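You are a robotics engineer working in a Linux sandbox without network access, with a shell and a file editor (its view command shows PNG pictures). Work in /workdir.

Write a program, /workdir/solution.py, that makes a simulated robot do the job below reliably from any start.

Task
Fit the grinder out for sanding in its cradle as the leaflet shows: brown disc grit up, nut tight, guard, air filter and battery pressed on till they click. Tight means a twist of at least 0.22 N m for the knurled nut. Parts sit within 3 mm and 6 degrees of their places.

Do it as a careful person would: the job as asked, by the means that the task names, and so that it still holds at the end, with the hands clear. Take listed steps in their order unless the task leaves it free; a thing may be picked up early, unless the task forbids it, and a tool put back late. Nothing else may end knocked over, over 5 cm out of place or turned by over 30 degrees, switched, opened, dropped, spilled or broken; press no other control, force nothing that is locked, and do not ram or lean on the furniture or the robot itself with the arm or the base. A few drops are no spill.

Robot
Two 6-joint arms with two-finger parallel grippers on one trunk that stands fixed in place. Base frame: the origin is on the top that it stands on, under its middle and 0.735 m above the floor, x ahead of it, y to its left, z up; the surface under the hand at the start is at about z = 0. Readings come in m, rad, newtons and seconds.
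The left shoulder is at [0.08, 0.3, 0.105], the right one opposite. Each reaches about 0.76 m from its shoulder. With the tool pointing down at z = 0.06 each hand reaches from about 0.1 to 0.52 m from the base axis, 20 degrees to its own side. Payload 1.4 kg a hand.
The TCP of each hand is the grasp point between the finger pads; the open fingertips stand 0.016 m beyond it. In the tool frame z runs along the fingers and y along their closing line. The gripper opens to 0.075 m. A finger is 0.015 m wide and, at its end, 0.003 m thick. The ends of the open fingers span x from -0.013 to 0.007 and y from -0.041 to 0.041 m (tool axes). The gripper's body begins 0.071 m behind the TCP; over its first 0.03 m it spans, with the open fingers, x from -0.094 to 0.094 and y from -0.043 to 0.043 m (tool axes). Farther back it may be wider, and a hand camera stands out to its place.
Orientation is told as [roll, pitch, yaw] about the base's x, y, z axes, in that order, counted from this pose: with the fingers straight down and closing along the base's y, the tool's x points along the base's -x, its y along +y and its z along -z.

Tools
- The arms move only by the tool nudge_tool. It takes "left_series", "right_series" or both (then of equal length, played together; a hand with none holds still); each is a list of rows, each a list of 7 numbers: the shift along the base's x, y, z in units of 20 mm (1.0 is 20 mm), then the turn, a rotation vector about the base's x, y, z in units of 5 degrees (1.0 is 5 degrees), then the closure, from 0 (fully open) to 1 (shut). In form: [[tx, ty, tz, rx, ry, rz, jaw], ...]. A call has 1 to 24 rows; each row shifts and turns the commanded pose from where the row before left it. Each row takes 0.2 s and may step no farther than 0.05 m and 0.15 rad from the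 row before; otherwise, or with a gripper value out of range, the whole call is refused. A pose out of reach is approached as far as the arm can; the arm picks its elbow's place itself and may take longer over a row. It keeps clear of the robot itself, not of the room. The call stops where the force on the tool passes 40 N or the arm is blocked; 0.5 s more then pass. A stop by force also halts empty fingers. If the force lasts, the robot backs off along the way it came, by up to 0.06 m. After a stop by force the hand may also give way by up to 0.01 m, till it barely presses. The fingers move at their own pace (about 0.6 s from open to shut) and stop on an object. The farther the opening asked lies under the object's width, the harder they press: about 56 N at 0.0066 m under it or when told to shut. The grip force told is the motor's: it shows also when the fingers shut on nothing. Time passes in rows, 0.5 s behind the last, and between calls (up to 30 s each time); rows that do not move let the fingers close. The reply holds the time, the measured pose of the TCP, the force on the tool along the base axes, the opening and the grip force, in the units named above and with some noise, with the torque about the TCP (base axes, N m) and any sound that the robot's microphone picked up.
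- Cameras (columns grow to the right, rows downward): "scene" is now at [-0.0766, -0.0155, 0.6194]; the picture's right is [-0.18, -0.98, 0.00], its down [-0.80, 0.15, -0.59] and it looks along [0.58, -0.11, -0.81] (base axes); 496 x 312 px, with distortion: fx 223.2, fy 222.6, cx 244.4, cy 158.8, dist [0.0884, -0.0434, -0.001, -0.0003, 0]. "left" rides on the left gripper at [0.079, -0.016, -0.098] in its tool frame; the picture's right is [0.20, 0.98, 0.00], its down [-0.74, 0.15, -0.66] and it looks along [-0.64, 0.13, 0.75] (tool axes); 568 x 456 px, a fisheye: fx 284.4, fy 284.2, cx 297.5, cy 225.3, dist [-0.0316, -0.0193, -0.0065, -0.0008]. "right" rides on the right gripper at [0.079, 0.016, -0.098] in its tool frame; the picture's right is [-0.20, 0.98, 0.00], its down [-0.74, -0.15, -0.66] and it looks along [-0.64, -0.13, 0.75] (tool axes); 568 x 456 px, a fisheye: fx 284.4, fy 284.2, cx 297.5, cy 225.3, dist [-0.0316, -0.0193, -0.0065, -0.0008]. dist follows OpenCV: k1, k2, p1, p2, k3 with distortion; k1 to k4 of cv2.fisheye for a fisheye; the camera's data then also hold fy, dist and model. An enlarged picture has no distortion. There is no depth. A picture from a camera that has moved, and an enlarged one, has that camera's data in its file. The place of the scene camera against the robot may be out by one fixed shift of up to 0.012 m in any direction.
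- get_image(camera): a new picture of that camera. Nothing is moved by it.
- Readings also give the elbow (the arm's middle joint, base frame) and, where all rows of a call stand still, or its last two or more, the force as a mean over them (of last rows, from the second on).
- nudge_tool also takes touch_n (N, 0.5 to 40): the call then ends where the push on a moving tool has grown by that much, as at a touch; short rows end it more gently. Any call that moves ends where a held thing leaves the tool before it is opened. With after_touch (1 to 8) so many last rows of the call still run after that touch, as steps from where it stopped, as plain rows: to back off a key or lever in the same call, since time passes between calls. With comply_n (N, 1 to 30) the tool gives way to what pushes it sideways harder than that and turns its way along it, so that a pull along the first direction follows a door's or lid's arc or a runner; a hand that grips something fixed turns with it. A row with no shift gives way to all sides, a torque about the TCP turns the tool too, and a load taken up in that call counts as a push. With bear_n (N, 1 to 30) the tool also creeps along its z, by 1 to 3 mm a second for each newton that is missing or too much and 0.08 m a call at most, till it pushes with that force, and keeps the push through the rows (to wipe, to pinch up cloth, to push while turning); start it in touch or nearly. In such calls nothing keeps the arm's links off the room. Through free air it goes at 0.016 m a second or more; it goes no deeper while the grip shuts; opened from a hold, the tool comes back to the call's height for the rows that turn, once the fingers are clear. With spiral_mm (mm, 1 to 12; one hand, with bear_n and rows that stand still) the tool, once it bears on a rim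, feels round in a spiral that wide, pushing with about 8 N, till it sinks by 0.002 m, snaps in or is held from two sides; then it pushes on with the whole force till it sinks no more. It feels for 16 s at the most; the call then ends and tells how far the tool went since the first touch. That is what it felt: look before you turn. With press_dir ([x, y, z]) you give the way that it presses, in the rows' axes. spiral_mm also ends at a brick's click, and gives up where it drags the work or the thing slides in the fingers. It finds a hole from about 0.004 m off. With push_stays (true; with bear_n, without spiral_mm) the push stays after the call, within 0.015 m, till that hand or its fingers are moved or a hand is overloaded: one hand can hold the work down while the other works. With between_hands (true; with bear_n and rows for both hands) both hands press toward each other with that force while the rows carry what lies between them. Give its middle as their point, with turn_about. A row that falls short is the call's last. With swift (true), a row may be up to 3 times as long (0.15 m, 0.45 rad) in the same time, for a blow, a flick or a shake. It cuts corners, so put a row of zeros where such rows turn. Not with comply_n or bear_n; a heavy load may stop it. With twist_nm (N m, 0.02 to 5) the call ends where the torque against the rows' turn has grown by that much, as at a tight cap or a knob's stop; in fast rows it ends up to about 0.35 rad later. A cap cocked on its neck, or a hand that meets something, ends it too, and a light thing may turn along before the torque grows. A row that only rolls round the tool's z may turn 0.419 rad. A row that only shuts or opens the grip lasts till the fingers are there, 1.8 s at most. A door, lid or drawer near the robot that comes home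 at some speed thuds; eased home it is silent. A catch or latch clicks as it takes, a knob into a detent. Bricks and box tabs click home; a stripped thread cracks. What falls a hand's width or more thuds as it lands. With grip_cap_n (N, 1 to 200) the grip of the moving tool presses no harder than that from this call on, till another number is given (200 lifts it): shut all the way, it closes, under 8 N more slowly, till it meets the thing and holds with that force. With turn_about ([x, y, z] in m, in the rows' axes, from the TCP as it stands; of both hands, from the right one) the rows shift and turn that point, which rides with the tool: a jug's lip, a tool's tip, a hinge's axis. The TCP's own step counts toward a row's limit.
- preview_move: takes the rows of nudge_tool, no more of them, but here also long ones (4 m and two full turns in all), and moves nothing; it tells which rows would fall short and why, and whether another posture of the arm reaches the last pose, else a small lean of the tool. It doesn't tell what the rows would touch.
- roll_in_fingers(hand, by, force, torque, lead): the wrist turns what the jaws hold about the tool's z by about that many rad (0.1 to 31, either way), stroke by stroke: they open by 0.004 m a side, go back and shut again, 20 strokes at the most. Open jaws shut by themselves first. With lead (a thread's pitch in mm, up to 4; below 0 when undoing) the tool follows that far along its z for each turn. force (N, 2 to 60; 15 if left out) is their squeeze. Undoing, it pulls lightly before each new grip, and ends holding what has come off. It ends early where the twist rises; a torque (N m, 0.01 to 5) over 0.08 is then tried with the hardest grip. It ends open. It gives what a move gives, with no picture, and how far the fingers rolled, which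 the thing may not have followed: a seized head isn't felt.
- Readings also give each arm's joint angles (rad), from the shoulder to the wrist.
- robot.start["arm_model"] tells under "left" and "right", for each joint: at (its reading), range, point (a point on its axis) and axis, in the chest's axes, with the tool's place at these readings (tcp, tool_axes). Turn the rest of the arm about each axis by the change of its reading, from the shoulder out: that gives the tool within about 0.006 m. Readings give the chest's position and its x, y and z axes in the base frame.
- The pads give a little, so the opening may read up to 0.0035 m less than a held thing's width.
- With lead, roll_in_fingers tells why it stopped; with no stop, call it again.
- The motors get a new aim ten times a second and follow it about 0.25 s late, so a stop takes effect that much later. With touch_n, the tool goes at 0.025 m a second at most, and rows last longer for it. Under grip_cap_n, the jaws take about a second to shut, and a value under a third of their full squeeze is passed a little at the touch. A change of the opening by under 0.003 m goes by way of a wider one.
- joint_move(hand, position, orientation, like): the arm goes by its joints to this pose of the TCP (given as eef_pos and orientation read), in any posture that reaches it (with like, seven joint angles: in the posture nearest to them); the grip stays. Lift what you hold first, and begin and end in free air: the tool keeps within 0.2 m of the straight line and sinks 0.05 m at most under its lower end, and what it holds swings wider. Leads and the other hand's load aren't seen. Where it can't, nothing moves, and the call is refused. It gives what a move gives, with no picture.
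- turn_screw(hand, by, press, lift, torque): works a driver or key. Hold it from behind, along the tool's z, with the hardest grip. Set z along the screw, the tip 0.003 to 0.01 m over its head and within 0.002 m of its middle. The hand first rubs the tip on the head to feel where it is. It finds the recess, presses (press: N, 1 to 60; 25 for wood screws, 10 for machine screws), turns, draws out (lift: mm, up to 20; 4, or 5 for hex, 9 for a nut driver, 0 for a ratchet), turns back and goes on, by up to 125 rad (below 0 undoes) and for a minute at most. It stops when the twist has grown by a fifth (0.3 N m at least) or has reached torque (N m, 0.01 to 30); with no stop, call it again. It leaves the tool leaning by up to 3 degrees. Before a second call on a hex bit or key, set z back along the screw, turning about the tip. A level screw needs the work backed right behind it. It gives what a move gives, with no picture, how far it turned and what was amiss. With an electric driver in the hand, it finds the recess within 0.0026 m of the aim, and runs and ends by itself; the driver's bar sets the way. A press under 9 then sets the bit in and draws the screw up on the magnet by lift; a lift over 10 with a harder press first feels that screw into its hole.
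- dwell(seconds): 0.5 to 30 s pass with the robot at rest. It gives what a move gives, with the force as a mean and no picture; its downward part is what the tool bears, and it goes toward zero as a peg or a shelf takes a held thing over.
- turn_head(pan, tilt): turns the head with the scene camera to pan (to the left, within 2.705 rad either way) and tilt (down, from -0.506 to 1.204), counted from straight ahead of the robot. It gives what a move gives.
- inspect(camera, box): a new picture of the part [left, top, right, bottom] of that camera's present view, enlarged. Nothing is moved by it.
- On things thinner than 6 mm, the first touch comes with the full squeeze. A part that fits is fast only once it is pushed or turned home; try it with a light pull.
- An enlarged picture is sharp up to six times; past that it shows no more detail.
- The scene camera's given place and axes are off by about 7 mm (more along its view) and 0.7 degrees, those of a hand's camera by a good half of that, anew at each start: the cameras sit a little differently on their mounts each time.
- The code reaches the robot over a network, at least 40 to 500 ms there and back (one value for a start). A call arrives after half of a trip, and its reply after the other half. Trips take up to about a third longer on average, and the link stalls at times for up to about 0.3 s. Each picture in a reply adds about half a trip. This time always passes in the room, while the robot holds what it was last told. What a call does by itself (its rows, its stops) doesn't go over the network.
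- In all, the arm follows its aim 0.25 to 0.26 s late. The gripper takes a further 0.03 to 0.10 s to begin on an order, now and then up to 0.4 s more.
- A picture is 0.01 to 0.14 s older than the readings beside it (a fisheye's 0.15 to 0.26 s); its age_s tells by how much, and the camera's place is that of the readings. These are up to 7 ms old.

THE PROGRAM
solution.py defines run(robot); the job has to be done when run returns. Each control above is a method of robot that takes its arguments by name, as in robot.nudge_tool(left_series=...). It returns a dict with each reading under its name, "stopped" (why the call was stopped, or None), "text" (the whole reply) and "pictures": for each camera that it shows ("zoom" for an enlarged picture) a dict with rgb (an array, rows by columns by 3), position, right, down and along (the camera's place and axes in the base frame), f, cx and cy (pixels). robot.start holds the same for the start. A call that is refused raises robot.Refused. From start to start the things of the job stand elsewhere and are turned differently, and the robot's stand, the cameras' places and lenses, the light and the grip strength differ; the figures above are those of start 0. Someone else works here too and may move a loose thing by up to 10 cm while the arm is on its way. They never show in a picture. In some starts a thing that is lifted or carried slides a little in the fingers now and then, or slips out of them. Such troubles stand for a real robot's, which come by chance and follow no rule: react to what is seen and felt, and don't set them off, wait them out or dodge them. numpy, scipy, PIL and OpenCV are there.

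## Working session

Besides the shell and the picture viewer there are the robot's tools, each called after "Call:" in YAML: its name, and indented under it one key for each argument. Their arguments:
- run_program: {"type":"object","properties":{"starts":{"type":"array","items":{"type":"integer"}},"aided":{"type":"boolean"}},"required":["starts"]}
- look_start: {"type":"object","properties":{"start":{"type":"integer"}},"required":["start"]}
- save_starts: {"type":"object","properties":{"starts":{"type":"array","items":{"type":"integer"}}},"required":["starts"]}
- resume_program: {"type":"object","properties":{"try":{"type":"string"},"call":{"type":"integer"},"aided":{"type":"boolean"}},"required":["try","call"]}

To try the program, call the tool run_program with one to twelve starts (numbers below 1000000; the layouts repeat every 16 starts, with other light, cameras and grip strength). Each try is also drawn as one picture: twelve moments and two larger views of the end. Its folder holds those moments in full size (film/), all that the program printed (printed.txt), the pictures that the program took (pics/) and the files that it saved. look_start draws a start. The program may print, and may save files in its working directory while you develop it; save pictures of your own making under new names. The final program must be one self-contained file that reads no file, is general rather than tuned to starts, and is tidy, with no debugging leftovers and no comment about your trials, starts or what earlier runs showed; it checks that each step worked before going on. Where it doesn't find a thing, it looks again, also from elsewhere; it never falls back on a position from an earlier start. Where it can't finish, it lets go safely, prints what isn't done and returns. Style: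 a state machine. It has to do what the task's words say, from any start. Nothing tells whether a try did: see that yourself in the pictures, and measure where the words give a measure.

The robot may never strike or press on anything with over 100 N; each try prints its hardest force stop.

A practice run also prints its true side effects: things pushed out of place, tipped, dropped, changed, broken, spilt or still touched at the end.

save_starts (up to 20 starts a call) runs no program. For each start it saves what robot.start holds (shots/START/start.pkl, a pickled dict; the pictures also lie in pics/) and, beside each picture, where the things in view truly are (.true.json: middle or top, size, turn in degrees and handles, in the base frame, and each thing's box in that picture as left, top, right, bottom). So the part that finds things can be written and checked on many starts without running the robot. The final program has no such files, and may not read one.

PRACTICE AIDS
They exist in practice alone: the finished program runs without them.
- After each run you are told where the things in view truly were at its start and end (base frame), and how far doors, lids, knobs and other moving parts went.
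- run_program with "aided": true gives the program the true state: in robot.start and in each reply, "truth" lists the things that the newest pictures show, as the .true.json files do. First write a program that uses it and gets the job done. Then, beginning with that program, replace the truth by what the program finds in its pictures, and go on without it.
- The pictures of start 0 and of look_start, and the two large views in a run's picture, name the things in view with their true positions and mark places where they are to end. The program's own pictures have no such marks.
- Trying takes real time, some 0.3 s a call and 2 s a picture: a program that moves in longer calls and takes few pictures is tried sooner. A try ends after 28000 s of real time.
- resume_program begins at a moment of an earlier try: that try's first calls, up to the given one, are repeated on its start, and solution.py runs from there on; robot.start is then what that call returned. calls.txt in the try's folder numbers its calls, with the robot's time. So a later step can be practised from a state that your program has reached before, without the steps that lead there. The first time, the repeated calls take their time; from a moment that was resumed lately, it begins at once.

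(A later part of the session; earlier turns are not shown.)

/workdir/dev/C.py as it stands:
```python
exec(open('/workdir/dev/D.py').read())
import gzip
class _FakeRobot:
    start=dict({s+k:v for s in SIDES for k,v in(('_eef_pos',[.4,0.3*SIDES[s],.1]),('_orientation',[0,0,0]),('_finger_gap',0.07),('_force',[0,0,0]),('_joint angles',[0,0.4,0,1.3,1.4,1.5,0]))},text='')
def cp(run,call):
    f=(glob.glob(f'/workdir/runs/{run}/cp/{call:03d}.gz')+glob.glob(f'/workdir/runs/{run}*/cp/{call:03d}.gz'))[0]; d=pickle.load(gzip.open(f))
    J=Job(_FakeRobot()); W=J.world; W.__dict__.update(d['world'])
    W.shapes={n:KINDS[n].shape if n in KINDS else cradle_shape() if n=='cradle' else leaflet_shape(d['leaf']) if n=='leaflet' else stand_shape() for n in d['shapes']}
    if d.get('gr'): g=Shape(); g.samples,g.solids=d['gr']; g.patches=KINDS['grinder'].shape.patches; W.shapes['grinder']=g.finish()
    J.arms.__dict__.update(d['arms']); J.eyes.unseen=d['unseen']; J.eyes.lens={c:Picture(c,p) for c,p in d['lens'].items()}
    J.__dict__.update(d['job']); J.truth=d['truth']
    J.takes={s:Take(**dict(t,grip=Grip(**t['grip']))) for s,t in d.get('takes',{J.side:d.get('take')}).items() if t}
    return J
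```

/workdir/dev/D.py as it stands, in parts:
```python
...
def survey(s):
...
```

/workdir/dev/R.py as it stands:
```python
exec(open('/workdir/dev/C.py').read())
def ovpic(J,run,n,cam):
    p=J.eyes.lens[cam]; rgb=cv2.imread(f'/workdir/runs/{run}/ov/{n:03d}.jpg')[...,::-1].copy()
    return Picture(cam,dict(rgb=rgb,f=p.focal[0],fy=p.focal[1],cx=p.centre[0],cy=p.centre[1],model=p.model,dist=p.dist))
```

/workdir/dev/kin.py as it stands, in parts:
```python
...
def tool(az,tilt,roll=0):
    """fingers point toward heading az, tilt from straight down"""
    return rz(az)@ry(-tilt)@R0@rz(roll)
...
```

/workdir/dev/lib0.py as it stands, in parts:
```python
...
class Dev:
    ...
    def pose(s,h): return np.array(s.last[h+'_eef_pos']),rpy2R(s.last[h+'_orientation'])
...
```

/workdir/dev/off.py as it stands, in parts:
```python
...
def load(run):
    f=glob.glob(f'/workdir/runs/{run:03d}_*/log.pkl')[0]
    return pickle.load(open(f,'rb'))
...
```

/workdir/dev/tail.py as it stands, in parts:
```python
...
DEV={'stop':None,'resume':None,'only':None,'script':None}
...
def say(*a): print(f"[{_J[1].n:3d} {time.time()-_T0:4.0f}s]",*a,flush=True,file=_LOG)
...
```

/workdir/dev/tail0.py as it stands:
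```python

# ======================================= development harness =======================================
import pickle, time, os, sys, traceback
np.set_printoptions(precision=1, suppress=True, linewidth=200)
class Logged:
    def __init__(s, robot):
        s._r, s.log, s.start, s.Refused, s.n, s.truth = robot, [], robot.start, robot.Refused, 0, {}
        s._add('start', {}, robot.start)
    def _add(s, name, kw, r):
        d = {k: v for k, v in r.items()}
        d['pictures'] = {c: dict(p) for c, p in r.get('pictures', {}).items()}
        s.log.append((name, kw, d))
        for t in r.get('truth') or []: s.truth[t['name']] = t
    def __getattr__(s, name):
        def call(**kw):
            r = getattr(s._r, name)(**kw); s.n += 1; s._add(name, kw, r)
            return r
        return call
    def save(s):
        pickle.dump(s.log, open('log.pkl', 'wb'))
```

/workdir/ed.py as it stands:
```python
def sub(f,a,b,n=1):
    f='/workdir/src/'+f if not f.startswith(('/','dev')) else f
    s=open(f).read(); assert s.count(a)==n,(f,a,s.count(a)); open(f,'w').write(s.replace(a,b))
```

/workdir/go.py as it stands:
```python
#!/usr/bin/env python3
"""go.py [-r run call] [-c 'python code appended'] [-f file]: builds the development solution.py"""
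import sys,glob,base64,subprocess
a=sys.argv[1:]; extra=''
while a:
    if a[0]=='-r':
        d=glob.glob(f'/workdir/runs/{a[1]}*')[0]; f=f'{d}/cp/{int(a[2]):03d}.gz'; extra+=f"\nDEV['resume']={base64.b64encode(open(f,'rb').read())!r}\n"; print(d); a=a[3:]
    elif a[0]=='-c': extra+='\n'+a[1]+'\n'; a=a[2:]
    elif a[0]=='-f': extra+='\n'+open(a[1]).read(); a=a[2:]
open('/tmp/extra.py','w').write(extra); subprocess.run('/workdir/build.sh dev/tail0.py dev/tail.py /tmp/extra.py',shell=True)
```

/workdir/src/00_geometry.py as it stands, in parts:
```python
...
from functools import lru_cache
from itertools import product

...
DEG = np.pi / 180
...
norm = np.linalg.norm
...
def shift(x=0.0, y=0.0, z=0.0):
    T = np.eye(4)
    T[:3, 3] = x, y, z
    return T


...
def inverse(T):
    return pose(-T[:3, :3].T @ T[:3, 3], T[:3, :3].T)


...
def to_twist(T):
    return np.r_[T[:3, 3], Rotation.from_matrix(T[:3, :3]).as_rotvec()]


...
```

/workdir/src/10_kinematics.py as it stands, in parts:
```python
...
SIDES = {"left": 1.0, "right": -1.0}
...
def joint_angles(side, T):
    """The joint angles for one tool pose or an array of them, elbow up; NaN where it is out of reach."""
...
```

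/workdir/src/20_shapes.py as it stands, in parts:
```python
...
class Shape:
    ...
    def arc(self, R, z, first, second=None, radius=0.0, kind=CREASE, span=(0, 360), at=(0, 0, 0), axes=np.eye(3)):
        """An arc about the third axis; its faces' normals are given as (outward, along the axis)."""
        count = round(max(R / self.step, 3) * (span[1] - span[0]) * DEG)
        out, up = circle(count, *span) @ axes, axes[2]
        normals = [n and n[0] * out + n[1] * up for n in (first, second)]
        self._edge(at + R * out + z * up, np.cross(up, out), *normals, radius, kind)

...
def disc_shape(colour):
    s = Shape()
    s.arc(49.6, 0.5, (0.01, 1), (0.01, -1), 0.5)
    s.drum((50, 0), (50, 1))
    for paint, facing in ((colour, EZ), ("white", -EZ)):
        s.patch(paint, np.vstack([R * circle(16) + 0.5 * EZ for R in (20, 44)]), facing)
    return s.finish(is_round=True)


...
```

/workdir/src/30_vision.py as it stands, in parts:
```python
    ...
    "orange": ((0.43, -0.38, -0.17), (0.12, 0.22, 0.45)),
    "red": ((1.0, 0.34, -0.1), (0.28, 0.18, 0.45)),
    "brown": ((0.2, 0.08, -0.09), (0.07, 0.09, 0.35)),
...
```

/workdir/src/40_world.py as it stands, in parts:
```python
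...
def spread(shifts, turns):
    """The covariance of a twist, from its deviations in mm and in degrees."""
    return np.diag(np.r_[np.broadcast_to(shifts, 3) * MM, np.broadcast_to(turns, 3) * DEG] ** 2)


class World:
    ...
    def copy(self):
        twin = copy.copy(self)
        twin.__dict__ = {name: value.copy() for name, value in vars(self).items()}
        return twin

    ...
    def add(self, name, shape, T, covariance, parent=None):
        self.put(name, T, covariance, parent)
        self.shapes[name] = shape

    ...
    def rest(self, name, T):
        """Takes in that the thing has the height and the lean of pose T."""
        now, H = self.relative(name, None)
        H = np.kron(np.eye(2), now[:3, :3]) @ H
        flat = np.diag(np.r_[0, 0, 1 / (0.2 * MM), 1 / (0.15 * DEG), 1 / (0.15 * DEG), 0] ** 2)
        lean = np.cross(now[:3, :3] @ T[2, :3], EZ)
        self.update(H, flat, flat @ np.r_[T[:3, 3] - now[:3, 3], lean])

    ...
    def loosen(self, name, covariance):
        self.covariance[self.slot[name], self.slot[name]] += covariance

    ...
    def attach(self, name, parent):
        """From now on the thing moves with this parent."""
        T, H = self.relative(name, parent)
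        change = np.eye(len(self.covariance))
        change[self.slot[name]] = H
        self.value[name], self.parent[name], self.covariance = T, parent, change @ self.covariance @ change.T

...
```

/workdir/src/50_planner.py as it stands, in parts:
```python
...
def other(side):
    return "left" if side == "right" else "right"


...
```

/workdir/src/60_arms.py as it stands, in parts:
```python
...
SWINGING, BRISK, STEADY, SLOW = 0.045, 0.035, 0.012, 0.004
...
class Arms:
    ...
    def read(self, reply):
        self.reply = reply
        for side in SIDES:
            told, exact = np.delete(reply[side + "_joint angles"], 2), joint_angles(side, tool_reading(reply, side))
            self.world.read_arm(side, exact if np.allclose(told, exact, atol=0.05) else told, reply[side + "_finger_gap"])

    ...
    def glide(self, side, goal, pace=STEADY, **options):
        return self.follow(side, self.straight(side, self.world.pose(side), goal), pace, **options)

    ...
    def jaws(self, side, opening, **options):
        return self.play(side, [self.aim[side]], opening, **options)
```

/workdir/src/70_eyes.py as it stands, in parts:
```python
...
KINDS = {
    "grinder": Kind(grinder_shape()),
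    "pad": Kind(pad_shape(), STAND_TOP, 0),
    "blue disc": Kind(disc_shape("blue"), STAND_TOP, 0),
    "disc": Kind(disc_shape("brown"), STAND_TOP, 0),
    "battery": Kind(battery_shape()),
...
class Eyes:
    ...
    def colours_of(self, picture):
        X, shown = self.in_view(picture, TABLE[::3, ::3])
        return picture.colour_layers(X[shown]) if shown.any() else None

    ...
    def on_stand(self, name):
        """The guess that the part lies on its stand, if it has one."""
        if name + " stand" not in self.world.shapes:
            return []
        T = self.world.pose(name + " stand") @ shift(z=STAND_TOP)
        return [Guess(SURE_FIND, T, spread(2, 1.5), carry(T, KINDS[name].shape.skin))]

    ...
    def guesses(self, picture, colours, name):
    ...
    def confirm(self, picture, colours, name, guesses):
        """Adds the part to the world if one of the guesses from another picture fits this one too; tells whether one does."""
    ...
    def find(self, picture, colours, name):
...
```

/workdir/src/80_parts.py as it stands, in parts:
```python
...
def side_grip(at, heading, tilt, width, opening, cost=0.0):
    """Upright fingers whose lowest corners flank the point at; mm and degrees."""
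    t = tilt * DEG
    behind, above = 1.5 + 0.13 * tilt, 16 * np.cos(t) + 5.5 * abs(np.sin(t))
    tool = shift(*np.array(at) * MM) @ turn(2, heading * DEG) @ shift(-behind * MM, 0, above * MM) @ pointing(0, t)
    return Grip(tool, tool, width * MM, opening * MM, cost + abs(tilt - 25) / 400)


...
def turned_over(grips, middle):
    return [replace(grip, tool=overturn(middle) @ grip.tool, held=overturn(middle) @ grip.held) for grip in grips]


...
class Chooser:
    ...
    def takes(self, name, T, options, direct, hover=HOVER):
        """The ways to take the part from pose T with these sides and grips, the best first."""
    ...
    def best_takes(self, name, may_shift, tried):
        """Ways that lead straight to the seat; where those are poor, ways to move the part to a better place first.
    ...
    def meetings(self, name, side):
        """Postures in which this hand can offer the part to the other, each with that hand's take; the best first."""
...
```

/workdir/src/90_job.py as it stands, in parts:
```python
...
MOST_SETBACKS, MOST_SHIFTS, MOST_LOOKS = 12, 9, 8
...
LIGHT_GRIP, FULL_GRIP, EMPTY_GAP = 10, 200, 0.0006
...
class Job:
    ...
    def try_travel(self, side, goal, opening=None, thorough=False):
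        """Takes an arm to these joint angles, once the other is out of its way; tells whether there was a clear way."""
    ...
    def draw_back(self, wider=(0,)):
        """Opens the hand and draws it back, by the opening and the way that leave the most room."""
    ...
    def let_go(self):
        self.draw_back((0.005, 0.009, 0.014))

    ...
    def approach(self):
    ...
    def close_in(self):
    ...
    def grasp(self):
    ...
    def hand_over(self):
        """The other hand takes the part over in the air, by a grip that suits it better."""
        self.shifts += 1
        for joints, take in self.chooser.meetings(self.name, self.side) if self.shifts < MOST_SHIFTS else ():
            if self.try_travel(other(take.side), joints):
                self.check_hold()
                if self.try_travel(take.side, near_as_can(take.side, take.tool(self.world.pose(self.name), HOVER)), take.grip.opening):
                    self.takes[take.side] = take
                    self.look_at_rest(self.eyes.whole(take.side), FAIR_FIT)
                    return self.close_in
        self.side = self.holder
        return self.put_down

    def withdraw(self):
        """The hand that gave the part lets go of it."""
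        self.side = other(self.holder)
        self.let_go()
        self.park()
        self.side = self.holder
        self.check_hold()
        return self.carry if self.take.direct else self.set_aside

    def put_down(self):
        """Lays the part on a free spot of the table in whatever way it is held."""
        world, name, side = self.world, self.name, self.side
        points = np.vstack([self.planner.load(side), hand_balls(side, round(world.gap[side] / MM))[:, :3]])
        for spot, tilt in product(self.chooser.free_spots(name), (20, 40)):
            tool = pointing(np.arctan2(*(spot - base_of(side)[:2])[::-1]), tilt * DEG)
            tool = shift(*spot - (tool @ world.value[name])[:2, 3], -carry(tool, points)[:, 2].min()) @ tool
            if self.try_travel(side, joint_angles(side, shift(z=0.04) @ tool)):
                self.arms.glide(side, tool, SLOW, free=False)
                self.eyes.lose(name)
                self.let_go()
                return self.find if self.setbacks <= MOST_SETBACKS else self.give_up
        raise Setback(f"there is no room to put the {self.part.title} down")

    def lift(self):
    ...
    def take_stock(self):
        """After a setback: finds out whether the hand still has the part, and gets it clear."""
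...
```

```bash
cd /workdir && PYTHONPATH=. python3 - <<'E'
from ed import sub
sub('30_vision.py','"red": ((1.0, 0.34, -0.1), (0.28, 0.18, 0.45)),','"red": ((1.05, 0.26, -0.45), (0.3, 0.24, 0.75)),')
sub('20_shapes.py','s.arc(49.6, 0.5, (0.01, 1), (0.01, -1), 0.5)','s.arc(49.6, 0.5, (0.001, 1), (0.001, -1), 0.5)')
sub('90_job.py','''        self.shifts += 1
        for joints, take in self.chooser.meetings(self.name, self.side) if self.shifts < MOST_SHIFTS else ():
            if self.try_travel(other(take.side), joints):
''','''        for joints, take in islice(self.chooser.meetings(self.name, self.side), 12 * (self.shifts <= MOST_SHIFTS)):
            if self.try_travel(other(take.side), joints, thorough=True):
''')
sub('90_job.py','if self.try_travel(side, joint_angles(side, shift(z=0.04) @ tool)):','if self.try_travel(side, joint_angles(side, shift(z=0.04) @ tool), thorough=True):')
sub('00_geometry.py','from itertools import product','from itertools import islice, product')
sub('dev/tail0.py',"""        pickle.dump(s.log, open('log.pkl', 'wb'))""","""        for _, _, d in s.log:
            for p in d['pictures'].values(): p['jpg'] = cv2.imencode('.jpg', p.pop('rgb')[..., ::-1], [cv2.IMWRITE_JPEG_QUALITY, 96, cv2.IMWRITE_JPEG_SAMPLING_FACTOR, cv2.IMWRITE_JPEG_SAMPLING_FACTOR_444])[1]
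        pickle.dump(s.log, open('log.pkl', 'wb'))
def loadlog(run):
    L = pickle.load(open(f'/workdir/runs/{run}/log.pkl', 'rb'))
    for _, _, d in L:
        for p in d['pictures'].values():
            if 'jpg' in p: p['rgb'] = cv2.imdecode(p['jpg'], 1)[..., ::-1].copy()
    return L""")
E
cat dev/L.py; cat dev/pp.py; python3 /tmp/f3.py; python3 -c "import cv2; print(cv2.IMWRITE_JPEG_SAMPLING_FACTOR_444)"
```

```text
import glob,pickle,time,json,os,sys
for _f in sorted(glob.glob('/workdir/src/*.py')): exec(compile(open(_f).read(),_f,'exec'))
np.set_printoptions(precision=4,suppress=True,linewidth=190)
def loadrun(run,start): return pickle.load(open(glob.glob(f'/workdir/runs/{run:03d}_start{start}/log.pkl')[0],'rb'))
def sheet(ims,cols,out='/tmp/a.png',scale=1):
    h=max(i.shape[0] for i in ims);w=max(i.shape[1] for i in ims);r=(len(ims)+cols-1)//cols
    M=np.zeros((h*r,w*cols,3),np.uint8)
    for k,i in enumerate(ims): M[k//cols*h:k//cols*h+i.shape[0],k%cols*w:k%cols*w+i.shape[1]]=i
    if scale!=1: M=cv2.resize(M,None,fx=scale,fy=scale,interpolation=cv2.INTER_AREA)
    cv2.imwrite(out,M[...,::-1])
import pickle,sys,cv2,numpy as np
run=sys.argv[1]; a,b=int(sys.argv[2]),int(sys.argv[3]); kinds=sys.argv[4].split(',') if len(sys.argv)>4 else ['get_image','inspect']
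L=pickle.load(open(f'/workdir/runs/{run}/log.pkl','rb')); ims=[]
for i in range(a,min(b+1,len(L))):
    n,kw,r=L[i]
    if n in kinds:
        for c,p in r['pictures'].items():
            im=cv2.resize(p['rgb'],(400,int(400*p['rgb'].shape[0]/p['rgb'].shape[1])),interpolation=cv2.INTER_AREA); im=np.pad(im,((0,max(0,330-im.shape[0])),(0,0),(0,0)))[:330].copy()
            cv2.putText(im,f"{i} {kw.get('camera')}",(3,15),0,0.55,(255,255,0),2); ims.append(im)
while len(ims)%4: ims.append(ims[0]*0)
cv2.imwrite('/tmp/a.png',np.vstack([np.hstack(ims[k:k+4]) for k in range(0,len(ims),4)])[...,::-1])
045_start169 176 blots [array([282., 258.])]
   0.95 [290. 216.  44.] 72 0.81 125 125 [0.7049] 1.0174432142043526 -0.0028827219529162177 -0.0035277552511526755
   0.95 [290. 216.  44.] 72 0.81 125 125 [0.7049] 1.0174673700021772 -0.0028861415253809107 -0.003529440682799305
   0.86 [287. 219.  46.] 30 0.72 115 126 [0.6984] 0.9276440183677699 -0.004451741163547445 0.0208142040020664
[[ 1.01  0.02 -1.12]
 [ 1.21  0.08 -1.06]
 [ 1.26  0.18 -0.83]]
045_start178 127 blots [array([318., 300.])]
   0.98 [303. 227.  47.] 72 0.83 125 125 [0.7395] 1.0499317173929814 -0.0009578540037666963 -0.0009392287614266442
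[[ 0.95  0.02 -1.1 ]
 [ 1.19  0.09 -1.02]
 [ 1.22  0.25 -0.48]]
045_start178 157 blots [array([300., 276.])]
   0.92 [303. 226.  47.] 72 0.85 54 54 [0.6359] 1.0446612614217892 -0.0013751956020972532 -0.0014350292134845677
   0.79 [298. 230.  44.] 26 0.71 55 53 [0.6102] 0.8958331345887692 -0.004234454659436088 0.023538293283084488
[[ 0.98  0.04 -1.12]
 [ 1.2   0.1  -1.07]
 [ 1.23  0.28 -0.79]]
045_start178 302 blots [array([ 540., -156.])]
1118481
```

```bash
cd /workdir && sed -i "s|L=pickle.load(open(f'/workdir/runs/{run}/log.pkl','rb')); ims=\[\]|L=pickle.load(open(f'/workdir/runs/{run}/log.pkl','rb')); ims=[]|; s|            im=cv2.resize(p\['rgb'\]|            p['rgb']=p['rgb'] if 'rgb' in p else cv2.imdecode(p['jpg'],1)[...,::-1]\n            im=cv2.resize(p['rgb']|" dev/pp.py && sed -n '/^def loadlog/,$p' dev/tail0.py >> dev/R.py && cat > /tmp/f6.py <<'E'
exec(open('/workdir/dev/R.py').read())
for run,n,name in (('045_start169',176,'pad'),('045_start178',127,'pad')):
    J=cp(run,n); E=J.eyes; pic=ovpic(J,run,n,'left'); col=E.colours_of(pic)
    print(E.confirm(pic,col,name,E.guesses(pic,col,name)))
    print([(t.side,t.direct,round(t.score,2),round(t.ease,2),t.grip.on_rim) for t in J.chooser.best_takes(name,False,[])[:3]])
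J=cp('045_start172',186); E=J.eyes; pic=ovpic(J,'045_start172',186,'left'); print(E.confirm(pic,E.colours_of(pic),'disc',E.on_stand('disc')))
E
python3 /tmp/f6.py
cat > dev/pinch.py <<'E'
def variant(inner,outer,push):
    grips=[replace(side_grip((0,(inner+outer)/2,0),0,tilt,45,outer-inner,0.25),in_hole=True,push=push) for tilt in (-32,32,39,46)]
    return grips+turned_over(grips,0.5)
def pinch_script(J,s):
    global FULL_GRIP
    J.survey(); J.to_do=['disc']; R=np.random.default_rng(int(J.arms.robot.start['pictures']['scene']['rgb'].sum())); W=J.world
    st=J.find
    while st.__name__ not in('carry','set_aside'): st=st()
    J.put_down()
    while time.time()-_T0<1350:
        inner,outer=[(2,53),(1.5,58),(-7,56)][R.integers(3)]; push=(9,16)[R.integers(2)]; FULL_GRIP=(200,22)[R.integers(2)]
        try:
            if 'disc' not in W.shapes: J.find()
            tk=J.chooser.takes('disc',W.pose('disc'),[(sd,g,0.6) for sd in SIDES for g in variant(inner,outer,push)],False)
            tk=[t for t in tk if t.ease>0.3]; tk=[tk[k] for k in R.permutation(len(tk))[:3]]
            J.chooser.best_takes=lambda *a: tk; J.shifts=0
            J.approach(); J.close_in(); t=J.take; here=W.pose(J.side); T=W.pose('disc'); miss=(inverse(T@t.spin)@here)[:3,3]-t.grip.tool[:3,3]
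            tag=f"RESULT {inner} {outer} {push} {FULL_GRIP} tilt {np.arcsin(t.grip.tool[0,2])/DEG:.0f} {J.side} miss {miss[0]*1000:.1f} {miss[1]*1000:.1f} {miss[2]*1000:.1f}"
            try: J.grasp()
            except Setback:
                say(tag,'MISSED'); J.let_go(); W.add('disc',KINDS['disc'].shape,T,spread((5,5,0.2),0.2)); continue
            gap=W.gap[J.side]*1000
            try: J.lift()
            except Setback:
                say(tag,f'LOST {gap:.1f}'); W.add('disc',KINDS['disc'].shape,T,spread((5,5,0.2),0.2)); J.let_go(); continue
            say(tag,f"HELD {gap:.1f} swing {norm(to_twist(W.value['disc']@t.grip.held)[3:])/DEG:.0f}")
            J.arms.glide(J.side,shift(z=0.003)@here,STEADY,free=False); W.attach('disc',None); J.arms.jaws(J.side,0.048); J.draw_back(); W.loosen('disc',spread(3,3)); W.rest('disc',T)
        except Setback as e:
            say('SETBACK',e)
            try: J.take_stock()
            except Setback: pass
DEV['script']=pinch_script
E
./go.py -f dev/pinch.py
```

```text
True
[('left', True, np.float64(1.12), np.float64(0.84), True), ('left', True, np.float64(1.12), np.float64(0.83), True), ('left', True, np.float64(1.11), np.float64(0.83), True)]
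True
[('left', True, np.float64(1.12), np.float64(0.84), True), ('left', True, np.float64(1.12), np.float64(0.83), True), ('left', True, np.float64(1.11), np.float64(0.83), True)]
True
```

Call:
run_program:
  starts: [0,1,2,3,4,5,6,8,10,12,14,15]
  aided: true

```text
start 0: the program ran to its end; ended at 1570 s after 703 calls; force stops 13, the hardest at 40 N; side effects: none; picture: runs/046_start0/film.png
truly, at the start (base frame, m): steel flange middle [0.204, 0.011, 0.004], turned 80.0 degrees; red backing pad middle [0.28, 0.14, 0.069], turned -90.0 degrees; brown sanding disc middle [0.42, 0.14, 0.061], turned -90.0 degrees; black guard middle [0.282, -0.467, 0.027], turned 73.0 degrees; knurled nut middle [0.416, 0.071, 0.007], turned -121.0 degrees; orange air filter middle [0.123, -0.175, 0.022], turned 45.0 degrees; battery pack middle [0.272, -0.17, 0.05], turned -176.0 degrees; blue sanding disc middle [0.36, 0.27, 0.061], turned -90.0 degrees; cordless grinder middle [0.411, -0.106, 0.096], turned -90.0 degrees; torch middle [0.67, 0.34, 0.022], turned -102.0 degrees; leaflet middle [0.66, -0.058, 0.133], turned -89.0 degrees; lid middle [0.67, -0.57, 0.153], turned -80.0 degrees; penetrating oil can middle [0.67, -0.57, 0.081], turned -80.0 degrees
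truly, at the end (base frame, m): steel flange middle [0.204, 0.011, 0.004], turned 80.0 degrees; red backing pad middle [0.28, 0.14, 0.069], turned -90.0 degrees; brown sanding disc middle [0.194, 0.161, 0.001], turned 13.0 degrees; black guard middle [0.282, -0.467, 0.027], turned 73.0 degrees; orange air filter middle [0.123, -0.175, 0.022], turned 45.0 degrees; battery pack middle [0.272, -0.17, 0.05], turned -176.0 degrees; blue sanding disc middle [0.36, 0.27, 0.061], turned -90.0 degrees; cordless grinder middle [0.411, -0.106, 0.096], turned -90.0 degrees

start 1: the program ran to its end; ended at 1509 s after 650 calls; force stops 19, the hardest at 40 N; side effects: none; picture: runs/046_start1/film.png
truly, at the start (base frame, m): steel flange middle [0.276, 0.173, 0.004], turned 78.0 degrees; red backing pad middle [0.28, 0.24, 0.069], turned -90.0 degrees; brown sanding disc middle [0.42, 0.24, 0.061], turned -90.0 degrees; black guard middle [0.193, -0.317, 0.027], turned -173.0 degrees; knurled nut middle [0.316, -0.274, 0.007], turned 83.0 degrees; orange air filter middle [0.197, -0.071, 0.022], turned 14.0 degrees; battery pack middle [0.512, -0.333, 0.05], turned 126.0 degrees; blue sanding disc middle [0.36, 0.37, 0.061], turned -90.0 degrees; cordless grinder middle [0.411, -0.006, 0.096], turned -90.0 degrees; torch middle [0.67, 0.44, 0.022], turned -102.0 degrees; leaflet middle [0.631, 0.068, 0.133], turned -94.0 degrees; lid middle [0.67, -0.47, 0.153], turned -80.0 degrees; penetrating oil can middle [0.67, -0.47, 0.081], turned -80.0 degrees
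truly, at the end (base frame, m): steel flange middle [0.276, 0.173, 0.004], turned 78.0 degrees; red backing pad middle [0.28, 0.24, 0.069], turned -90.0 degrees; brown sanding disc middle [0.179, 0.031, 0.001], turned 26.0 degrees; black guard middle [0.193, -0.317, 0.027], turned -173.0 degrees; knurled nut middle [0.316, -0.274, 0.007], turned 83.0 degrees; orange air filter middle [0.199, -0.082, 0.022], turned 11.0 degrees; battery pack middle [0.512, -0.333, 0.05], turned 126.0 degrees; cordless grinder middle [0.411, -0.006, 0.096], turned -90.0 degrees; lid middle [0.67, -0.47, 0.153], turned -80.0 degrees; penetrating oil can middle [0.67, -0.47, 0.081], turned -80.0 degrees; leaflet middle [0.631, 0.068, 0.133], turned -94.0 degrees

start 2: the program ran to its end; ended at 1537 s after 707 calls; force stops 9, the hardest at 40 N; side effects: none; picture: runs/046_start2/film.png
truly, at the start (base frame, m): steel flange middle [0.266, -0.083, 0.004], turned -161.0 degrees; red backing pad middle [0.28, 0.24, 0.069], turned -90.0 degrees; brown sanding disc middle [0.42, 0.24, 0.061], turned -90.0 degrees; black guard middle [0.259, -0.251, 0.027], turned -76.0 degrees; knurled nut middle [0.465, 0.019, 0.007], turned 35.0 degrees; orange air filter middle [0.257, 0.081, 0.022], turned 110.0 degrees; battery pack middle [0.512, -0.233, 0.05], turned 68.0 degrees; blue sanding disc middle [0.36, 0.37, 0.061], turned -90.0 degrees; cordless grinder middle [0.411, -0.006, 0.096], turned -90.0 degrees; torch middle [0.67, 0.44, 0.022], turned -102.0 degrees; lid middle [0.67, -0.47, 0.153], turned -80.0 degrees; penetrating oil can middle [0.67, -0.47, 0.081], turned -80.0 degrees; leaflet middle [0.636, 0.059, 0.133], turned -85.0 degrees
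truly, at the end (base frame, m): steel flange middle [0.266, -0.083, 0.004], turned -161.0 degrees; brown sanding disc middle [0.173, -0.224, 0.001], turned 4.0 degrees; black guard middle [0.259, -0.251, 0.027], turned -76.0 degrees; knurled nut middle [0.465, 0.019, 0.007], turned 35.0 degrees; orange air filter middle [0.257, 0.081, 0.022], turned 110.0 degrees; battery pack middle [0.512, -0.233, 0.05], turned 68.0 degrees; cordless grinder middle [0.411, -0.006, 0.096], turned -90.0 degrees; lid middle [0.67, -0.47, 0.153], turned -80.0 degrees; penetrating oil can middle [0.67, -0.47, 0.081], turned -80.0 degrees

start 3: the program ran to its end; ended at 1471 s after 648 calls; force stops 3, the hardest at 40 N; side effects: none; picture: runs/046_start3/film.png
truly, at the start (base frame, m): steel flange middle [0.451, 0.125, 0.004], turned -169.0 degrees; red backing pad middle [0.28, 0.24, 0.069], turned -90.0 degrees; brown sanding disc middle [0.42, 0.24, 0.061], turned -90.0 degrees; black guard middle [0.168, -0.156, 0.027], turned 80.0 degrees; knurled nut middle [0.463, 0.047, 0.007], turned 98.0 degrees; orange air filter middle [0.128, 0.039, 0.022], turned 142.0 degrees; battery pack middle [0.427, -0.332, 0.05], turned -32.0 degrees; blue sanding disc middle [0.36, 0.37, 0.061], turned -90.0 degrees; cordless grinder middle [0.411, -0.006, 0.096], turned -90.0 degrees; torch middle [0.67, 0.44, 0.022], turned -102.0 degrees; lid middle [0.67, -0.47, 0.153], turned -80.0 degrees; leaflet middle [0.666, 0.095, 0.133], turned -91.0 degrees; penetrating oil can middle [0.67, -0.47, 0.081], turned -80.0 degrees
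truly, at the end (base frame, m): steel flange middle [0.451, 0.125, 0.004], turned -169.0 degrees; red backing pad middle [0.28, 0.24, 0.069], turned -90.0 degrees; brown sanding disc middle [0.301, -0.015, 0.016], turned 173.0 degrees; black guard middle [0.167, -0.162, 0.027], turned 76.0 degrees; orange air filter middle [0.128, 0.039, 0.022], turned 142.0 degrees; battery pack middle [0.427, -0.332, 0.05], turned -32.0 degrees; cordless grinder middle [0.411, -0.006, 0.096], turned -90.0 degrees; lid middle [0.67, -0.47, 0.153], turned -80.0 degrees; leaflet middle [0.666, 0.095, 0.133], turned -91.0 degrees; penetrating oil can middle [0.67, -0.47, 0.081], turned -80.0 degrees

start 4: the program ran to its end; ended at 1530 s after 658 calls; force stops 7, the hardest at 40 N; side effects: none; picture: runs/046_start4/film.png
truly, at the start (base frame, m): steel flange middle [0.266, 0.071, 0.004], turned -172.0 degrees; red backing pad middle [0.28, 0.24, 0.069], turned -90.0 degrees; brown sanding disc middle [0.42, 0.24, 0.061], turned -90.0 degrees; black guard middle [0.118, -0.108, 0.027], turned 0.0 degrees; knurled nut middle [0.312, -0.285, 0.007], turned 119.0 degrees; orange air filter middle [0.536, -0.317, 0.022], turned -178.0 degrees; battery pack middle [0.418, -0.188, 0.05], turned -3.0 degrees; blue sanding disc middle [0.36, 0.37, 0.061], turned -90.0 degrees; cordless grinder middle [0.411, -0.006, 0.096], turned -90.0 degrees; torch middle [0.67, 0.44, 0.022], turned -102.0 degrees; lid middle [0.67, -0.47, 0.153], turned -80.0 degrees; penetrating oil can middle [0.67, -0.47, 0.081], turned -80.0 degrees; leaflet middle [0.625, 0.035, 0.133], turned -95.0 degrees
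truly, at the end (base frame, m): steel flange middle [0.266, 0.071, 0.004], turned -172.0 degrees; red backing pad middle [0.28, 0.24, 0.069], turned -90.0 degrees; brown sanding disc middle [0.112, 0.155, 0.001], turned 13.0 degrees; black guard middle [0.118, -0.108, 0.027], turned 0.0 degrees; orange air filter middle [0.536, -0.317, 0.022], turned -178.0 degrees; cordless grinder middle [0.411, -0.006, 0.096], turned -90.0 degrees; blue sanding disc middle [0.36, 0.37, 0.061], turned -90.0 degrees

start 5: the program ran to its end; ended at 1535 s after 666 calls; force stops 4, the hardest at 40 N; side effects: none; picture: runs/046_start5/film.png
truly, at the start (base frame, m): steel flange middle [0.274, 0.01, 0.004], turned -48.0 degrees; red backing pad middle [0.28, 0.24, 0.069], turned -90.0 degrees; brown sanding disc middle [0.42, 0.24, 0.061], turned -90.0 degrees; black guard middle [0.418, -0.328, 0.027], turned 77.0 degrees; knurled nut middle [0.196, -0.077, 0.007], turned 147.0 degrees; orange air filter middle [0.22, 0.15, 0.022], turned 92.0 degrees; battery pack middle [0.409, -0.198, 0.05], turned 64.0 degrees; blue sanding disc middle [0.36, 0.37, 0.061], turned -90.0 degrees; cordless grinder middle [0.411, -0.006, 0.096], turned -90.0 degrees; torch middle [0.67, 0.44, 0.022], turned -102.0 degrees; lid middle [0.67, -0.47, 0.153], turned -80.0 degrees; penetrating oil can middle [0.67, -0.47, 0.081], turned -80.0 degrees; leaflet middle [0.631, -0.026, 0.133], turned -91.0 degrees
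truly, at the end (base frame, m): steel flange middle [0.274, 0.01, 0.004], turned -48.0 degrees; brown sanding disc middle [0.138, -0.326, 0.001], turned -145.0 degrees; black guard middle [0.418, -0.328, 0.027], turned 77.0 degrees; knurled nut middle [0.196, -0.077, 0.007], turned 147.0 degrees; orange air filter middle [0.22, 0.15, 0.022], turned 92.0 degrees; battery pack middle [0.409, -0.198, 0.05], turned 64.0 degrees; cordless grinder middle [0.411, -0.006, 0.096], turned -90.0 degrees; lid middle [0.67, -0.47, 0.153], turned -80.0 degrees

start 6: the program ran to its end; ended at 1418 s after 712 calls; force stops 10, the hardest at 40 N; side effects: none; picture: runs/046_start6/film.png
truly, at the start (base frame, m): steel flange middle [0.082, 0.124, 0.004], turned -48.0 degrees; red backing pad middle [0.28, 0.24, 0.069], turned -90.0 degrees; brown sanding disc middle [0.42, 0.24, 0.061], turned -90.0 degrees; black guard middle [0.346, -0.379, 0.027], turned -16.0 degrees; knurled nut middle [0.271, -0.128, 0.007], turned -115.0 degrees; orange air filter middle [0.212, 0.032, 0.022], turned -35.0 degrees; battery pack middle [0.472, -0.26, 0.05], turned -13.0 degrees; blue sanding disc middle [0.36, 0.37, 0.061], turned -90.0 degrees; cordless grinder middle [0.411, -0.006, 0.096], turned -90.0 degrees; torch middle [0.67, 0.44, 0.022], turned -102.0 degrees; lid middle [0.67, -0.47, 0.153], turned -80.0 degrees; penetrating oil can middle [0.67, -0.47, 0.081], turned -80.0 degrees; leaflet middle [0.639, 0.017, 0.133], turned -83.0 degrees
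truly, at the end (base frame, m): steel flange middle [0.082, 0.124, 0.004], turned -48.0 degrees; red backing pad middle [0.28, 0.24, 0.069], turned -90.0 degrees; brown sanding disc middle [0.212, -0.27, 0.001], turned 23.0 degrees; black guard middle [0.346, -0.379, 0.027], turned -16.0 degrees; knurled nut middle [0.271, -0.128, 0.007], turned -115.0 degrees; orange air filter middle [0.212, 0.032, 0.022], turned -35.0 degrees; battery pack middle [0.472, -0.26, 0.05], turned -13.0 degrees; cordless grinder middle [0.411, -0.006, 0.096], turned -90.0 degrees; lid middle [0.67, -0.47, 0.153], turned -80.0 degrees; penetrating oil can middle [0.67, -0.47, 0.081], turned -80.0 degrees

start 8: the program crashed; ended at 79 s after 31 calls; force stops 0; side effects: none; picture: runs/046_start8/film.png
truly, at the start (base frame, m): steel flange middle [0.245, 0.145, 0.004], turned -68.0 degrees; red backing pad middle [0.28, 0.24, 0.069], turned -90.0 degrees; brown sanding disc middle [0.42, 0.24, 0.061], turned -90.0 degrees; black guard middle [0.256, -0.237, 0.027], turned -147.0 degrees; knurled nut middle [0.486, 0.088, 0.007], turned 169.0 degrees; orange air filter middle [0.385, -0.252, 0.022], turned 146.0 degrees; battery pack middle [0.515, -0.236, 0.05], turned 176.0 degrees; blue sanding disc middle [0.36, 0.37, 0.061], turned -90.0 degrees; cordless grinder middle [0.411, -0.006, 0.096], turned -90.0 degrees; torch middle [0.67, 0.44, 0.022], turned -102.0 degrees; lid middle [0.67, -0.47, 0.153], turned -80.0 degrees; penetrating oil can middle [0.67, -0.47, 0.081], turned -80.0 degrees; leaflet middle [0.661, -0.019, 0.133], turned -89.0 degrees
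truly, at the end (base frame, m): steel flange middle [0.245, 0.145, 0.004], turned -68.0 degrees; red backing pad middle [0.28, 0.24, 0.069], turned -90.0 degrees; brown sanding disc middle [0.482, 0.222, 0.005], turned -71.0 degrees; black guard middle [0.256, -0.237, 0.027], turned -147.0 degrees; knurled nut middle [0.486, 0.088, 0.007], turned 169.0 degrees; orange air filter middle [0.385, -0.252, 0.022], turned 146.0 degrees; battery pack middle [0.515, -0.236, 0.05], turned 176.0 degrees; blue sanding disc middle [0.36, 0.37, 0.061], turned -90.0 degrees; cordless grinder middle [0.411, -0.006, 0.096], turned -90.0 degrees; torch middle [0.67, 0.44, 0.022], turned -102.0 degrees; lid middle [0.67, -0.47, 0.153], turned -80.0 degrees; leaflet middle [0.661, -0.019, 0.133], turned -89.0 degrees; penetrating oil can middle [0.67, -0.47, 0.081], turned -80.0 degrees
Traceback (most recent call last):
  File "solution.py", line 2843, in run
    if DEV['script']: state=DEV['script'](J,state)
                            ~~~~~~~~~~~~~^^^^^^^^^
  File "solution.py", line 2912, in pinch_script
    while st.__name__ not in('carry','set_aside'): st=st()
                                                      ~~^^
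  File "solution.py", line 2565, in lift
    self.check_hold()
    ~~~~~~~~~~~~~~~^^
  File "solution.py", line 2328, in check_hold
    raise Setback(f"the {self.part.title} is not in the hand")
<run_path>.Setback: the brown disc is not in the hand

start 10: the program ran to its end; ended at 1429 s after 600 calls; force stops 5, the hardest at 40 N; side effects: none; picture: runs/046_start10/film.png
truly, at the start (base frame, m): steel flange middle [0.16, 0.165, 0.004], turned -163.0 degrees; red backing pad middle [0.28, 0.34, 0.069], turned -90.0 degrees; brown sanding disc middle [0.42, 0.34, 0.061], turned -90.0 degrees; black guard middle [0.084, -0.142, 0.027], turned -138.0 degrees; knurled nut middle [0.453, 0.198, 0.007], turned 120.0 degrees; orange air filter middle [0.262, -0.087, 0.022], turned -127.0 degrees; battery pack middle [0.43, -0.123, 0.05], turned 140.0 degrees; blue sanding disc middle [0.36, 0.47, 0.061], turned -90.0 degrees; cordless grinder middle [0.411, 0.094, 0.096], turned -90.0 degrees; lid middle [0.67, -0.37, 0.153], turned -80.0 degrees; penetrating oil can middle [0.67, -0.37, 0.081], turned -80.0 degrees; torch middle [0.67, 0.54, 0.022], turned -102.0 degrees; leaflet middle [0.643, 0.0, 0.133], turned -89.0 degrees
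truly, at the end (base frame, m): steel flange middle [0.16, 0.165, 0.004], turned -163.0 degrees; red backing pad middle [0.28, 0.34, 0.069], turned -90.0 degrees; brown sanding disc middle [0.151, -0.302, 0.001], turned 174.0 degrees; black guard middle [0.084, -0.142, 0.027], turned -138.0 degrees; orange air filter middle [0.262, -0.087, 0.022], turned -127.0 degrees; battery pack middle [0.43, -0.123, 0.05], turned 140.0 degrees; cordless grinder middle [0.411, 0.094, 0.096], turned -90.0 degrees; lid middle [0.67, -0.37, 0.153], turned -80.0 degrees

start 12: the program ran to its end; ended at 1459 s after 650 calls; force stops 4, the hardest at 40 N; side effects: none; picture: runs/046_start12/film.png
truly, at the start (base frame, m): steel flange middle [0.097, 0.07, 0.004], turned -26.0 degrees; red backing pad middle [0.28, 0.24, 0.069], turned -90.0 degrees; brown sanding disc middle [0.42, 0.24, 0.061], turned -90.0 degrees; black guard middle [0.28, -0.272, 0.027], turned 137.0 degrees; knurled nut middle [0.272, -0.019, 0.007], turned 124.0 degrees; orange air filter middle [0.417, -0.274, 0.022], turned -17.0 degrees; battery pack middle [0.503, -0.194, 0.05], turned -141.0 degrees; blue sanding disc middle [0.36, 0.37, 0.061], turned -90.0 degrees; cordless grinder middle [0.411, -0.006, 0.096], turned -90.0 degrees; torch middle [0.67, 0.44, 0.022], turned -102.0 degrees; lid middle [0.67, -0.47, 0.153], turned -80.0 degrees; penetrating oil can middle [0.67, -0.47, 0.081], turned -80.0 degrees; leaflet middle [0.658, -0.048, 0.133], turned -89.0 degrees
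truly, at the end (base frame, m): steel flange middle [0.097, 0.07, 0.004], turned -26.0 degrees; red backing pad middle [0.28, 0.24, 0.069], turned -90.0 degrees; brown sanding disc middle [0.18, -0.318, 0.001], turned 10.0 degrees; black guard middle [0.288, -0.272, 0.027], turned 142.0 degrees; knurled nut middle [0.272, -0.019, 0.007], turned 124.0 degrees; orange air filter middle [0.417, -0.274, 0.022], turned -17.0 degrees; battery pack middle [0.503, -0.194, 0.05], turned -141.0 degrees; cordless grinder middle [0.411, -0.006, 0.096], turned -90.0 degrees; lid middle [0.67, -0.47, 0.153], turned -80.0 degrees

start 14: the program ran to its end; ended at 1667 s after 627 calls; force stops 2, the hardest at 40 N; side effects: none; picture: runs/046_start14/film.png
truly, at the start (base frame, m): steel flange middle [0.327, 0.106, 0.004], turned 154.0 degrees; red backing pad middle [0.28, 0.04, 0.069], turned -90.0 degrees; brown sanding disc middle [0.42, 0.04, 0.061], turned -90.0 degrees; black guard middle [0.12, -0.499, 0.027], turned -108.0 degrees; knurled nut middle [0.308, -0.49, 0.007], turned -45.0 degrees; orange air filter middle [0.172, -0.166, 0.022], turned -70.0 degrees; battery pack middle [0.491, -0.495, 0.05], turned 96.0 degrees; blue sanding disc middle [0.36, 0.17, 0.061], turned -90.0 degrees; torch middle [0.67, 0.24, 0.022], turned -102.0 degrees
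truly, at the end (base frame, m): steel flange middle [0.327, 0.106, 0.004], turned 154.0 degrees; red backing pad middle [0.306, 0.024, 0.045], turned -91.0 degrees; brown sanding disc middle [0.236, 0.163, 0.001], turned -138.0 degrees; black guard middle [0.12, -0.499, 0.027], turned -108.0 degrees; knurled nut middle [0.308, -0.49, 0.007], turned -45.0 degrees; orange air filter middle [0.172, -0.166, 0.022], turned -70.0 degrees; battery pack middle [0.491, -0.495, 0.05], turned 96.0 degrees; blue sanding disc middle [0.36, 0.17, 0.061], turned -90.0 degrees; cordless grinder middle [0.41, -0.207, 0.096], turned -90.0 degrees; torch middle [0.67, 0.24, 0.022], turned -102.0 degrees

start 15: the program ran to its end; ended at 1621 s after 646 calls; force stops 3, the hardest at 40 N; side effects: none; picture: runs/046_start15/film.png
truly, at the start (base frame, m): steel flange middle [0.202, -0.085, 0.004], turned -5.0 degrees; red backing pad middle [0.28, 0.04, 0.069], turned -90.0 degrees; brown sanding disc middle [0.42, 0.04, 0.061], turned -90.0 degrees; black guard middle [0.154, -0.553, 0.027], turned -124.0 degrees; knurled nut middle [0.315, -0.44, 0.007], turned 158.0 degrees; orange air filter middle [0.173, -0.379, 0.022], turned 148.0 degrees; battery pack middle [0.434, -0.576, 0.05], turned -59.0 degrees; blue sanding disc middle [0.36, 0.17, 0.061], turned -90.0 degrees; torch middle [0.67, 0.24, 0.022], turned -102.0 degrees
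truly, at the end (base frame, m): steel flange middle [0.202, -0.085, 0.004], turned -5.0 degrees; red backing pad middle [0.28, 0.04, 0.069], turned -90.0 degrees; brown sanding disc middle [0.231, -0.319, 0.001], turned -125.0 degrees; black guard middle [0.154, -0.553, 0.027], turned -124.0 degrees; knurled nut middle [0.279, -0.438, 0.007], turned 161.0 degrees; orange air filter middle [0.173, -0.379, 0.022], turned 148.0 degrees; battery pack middle [0.434, -0.576, 0.05], turned -59.0 degrees; cordless grinder middle [0.411, -0.206, 0.096], turned -90.0 degrees; blue sanding disc middle [0.36, 0.17, 0.061], turned -90.0 degrees; leaflet middle [0.638, -0.282, 0.133], turned -96.0 degrees; lid middle [0.67, -0.67, 0.153], turned -80.0 degrees
```

```bash
cd /workdir; cat > dev/pres.py <<'E'
import glob,re,collections,numpy as np,sys
R=[]
for f in glob.glob(f'/workdir/runs/{sys.argv[1]}_*/dev.txt'):
    stop=0
    for l in open(f):
        if 'PLAY stopped' in l and 'force' in l: stop=1
        if 'RESULT' in l:
            w=l.split('RESULT')[1].split(); R.append(dict(v=w[0],push=w[2],cap=w[3],tilt=w[5],side=w[6],miss=list(map(float,w[8:11])),res=w[11],swing=float(w[-1]) if w[11]=='HELD' else 0,run=f.split('/')[3],stop=stop)); stop=0
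def tab(*keys):
    G=collections.defaultdict(list)
    for r in R: G[tuple(r[k] for k in keys)].append(r)
    for k,v in sorted(G.items()): print(keys,k,len(v),' '.join(f"{x} {np.mean([r['res']==x for r in v]):.2f}" for x in('HELD','MISSED','LOST')),'stop %.2f'%np.mean([r['stop'] for r in v]),'swing',np.percentile([r['swing'] for r in v],90))
for k in ('v','push','cap','tilt','stop'): tab(k)
tab('v','push'); tab('push','cap')
E
python3 dev/pres.py 046; grep -h "SETBACK" runs/046_*/dev.txt | cut -d']' -f2 | sort | uniq -c
```

```text
('v',) ('-7',) 135 HELD 0.16 MISSED 0.52 LOST 0.32 stop 0.24 swing 3.0
('v',) ('1.5',) 143 HELD 0.34 MISSED 0.32 LOST 0.34 stop 0.17 swing 3.0
('v',) ('2',) 120 HELD 0.27 MISSED 0.45 LOST 0.28 stop 0.19 swing 2.0
('push',) ('16',) 206 HELD 0.25 MISSED 0.42 LOST 0.33 stop 0.29 swing 3.0
('push',) ('9',) 192 HELD 0.27 MISSED 0.44 LOST 0.30 stop 0.10 swing 3.0
('cap',) ('200',) 198 HELD 0.21 MISSED 0.65 LOST 0.14 stop 0.28 swing 2.0
('cap',) ('22',) 200 HELD 0.30 MISSED 0.21 LOST 0.49 stop 0.12 swing 3.0
('tilt',) ('-32',) 30 HELD 0.17 MISSED 0.67 LOST 0.17 stop 0.00 swing 3.1000000000000014
('tilt',) ('32',) 244 HELD 0.27 MISSED 0.38 LOST 0.36 stop 0.19 swing 3.0
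('tilt',) ('39',) 120 HELD 0.27 MISSED 0.45 LOST 0.28 stop 0.28 swing 3.0
('tilt',) ('46',) 4 HELD 0.00 MISSED 1.00 LOST 0.00 stop 0.00 swing 0.0
('stop',) (0,) 319 HELD 0.29 MISSED 0.42 LOST 0.29 stop 0.00 swing 3.0
('stop',) (1,) 79 HELD 0.14 MISSED 0.44 LOST 0.42 stop 1.00 swing 0.20000000000000284
('v', 'push') ('-7', '16') 75 HELD 0.12 MISSED 0.59 LOST 0.29 stop 0.32 swing 2.6000000000000085
('v', 'push') ('-7', '9') 60 HELD 0.22 MISSED 0.43 LOST 0.35 stop 0.13 swing 3.0
('v', 'push') ('1.5', '16') 76 HELD 0.36 MISSED 0.28 LOST 0.37 stop 0.25 swing 4.5
('v', 'push') ('1.5', '9') 67 HELD 0.31 MISSED 0.37 LOST 0.31 stop 0.07 swing 3.0
('v', 'push') ('2', '16') 55 HELD 0.27 MISSED 0.38 LOST 0.35 stop 0.31 swing 2.0
('v', 'push') ('2', '9') 65 HELD 0.26 MISSED 0.51 LOST 0.23 stop 0.09 swing 2.0
('push', 'cap') ('16', '200') 100 HELD 0.19 MISSED 0.58 LOST 0.23 stop 0.42 swing 2.0
('push', 'cap') ('16', '22') 106 HELD 0.30 MISSED 0.26 LOST 0.43 stop 0.17 swing 4.0
('push', 'cap') ('9', '200') 98 HELD 0.23 MISSED 0.71 LOST 0.05 stop 0.14 swing 2.0
('push', 'cap') ('9', '22') 94 HELD 0.30 MISSED 0.15 LOST 0.55 stop 0.05 swing 3.0
      1  SETBACK the arm was stopped on its way
     60  SETBACK the brown disc cannot be gripped where it lies
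     26  SETBACK the brown disc has less room than it seemed
      6  SETBACK the brown disc is no longer where it was
     63  SETBACK the hand does not get to its place
      1  SETBACK the hand was stopped on its way in
```

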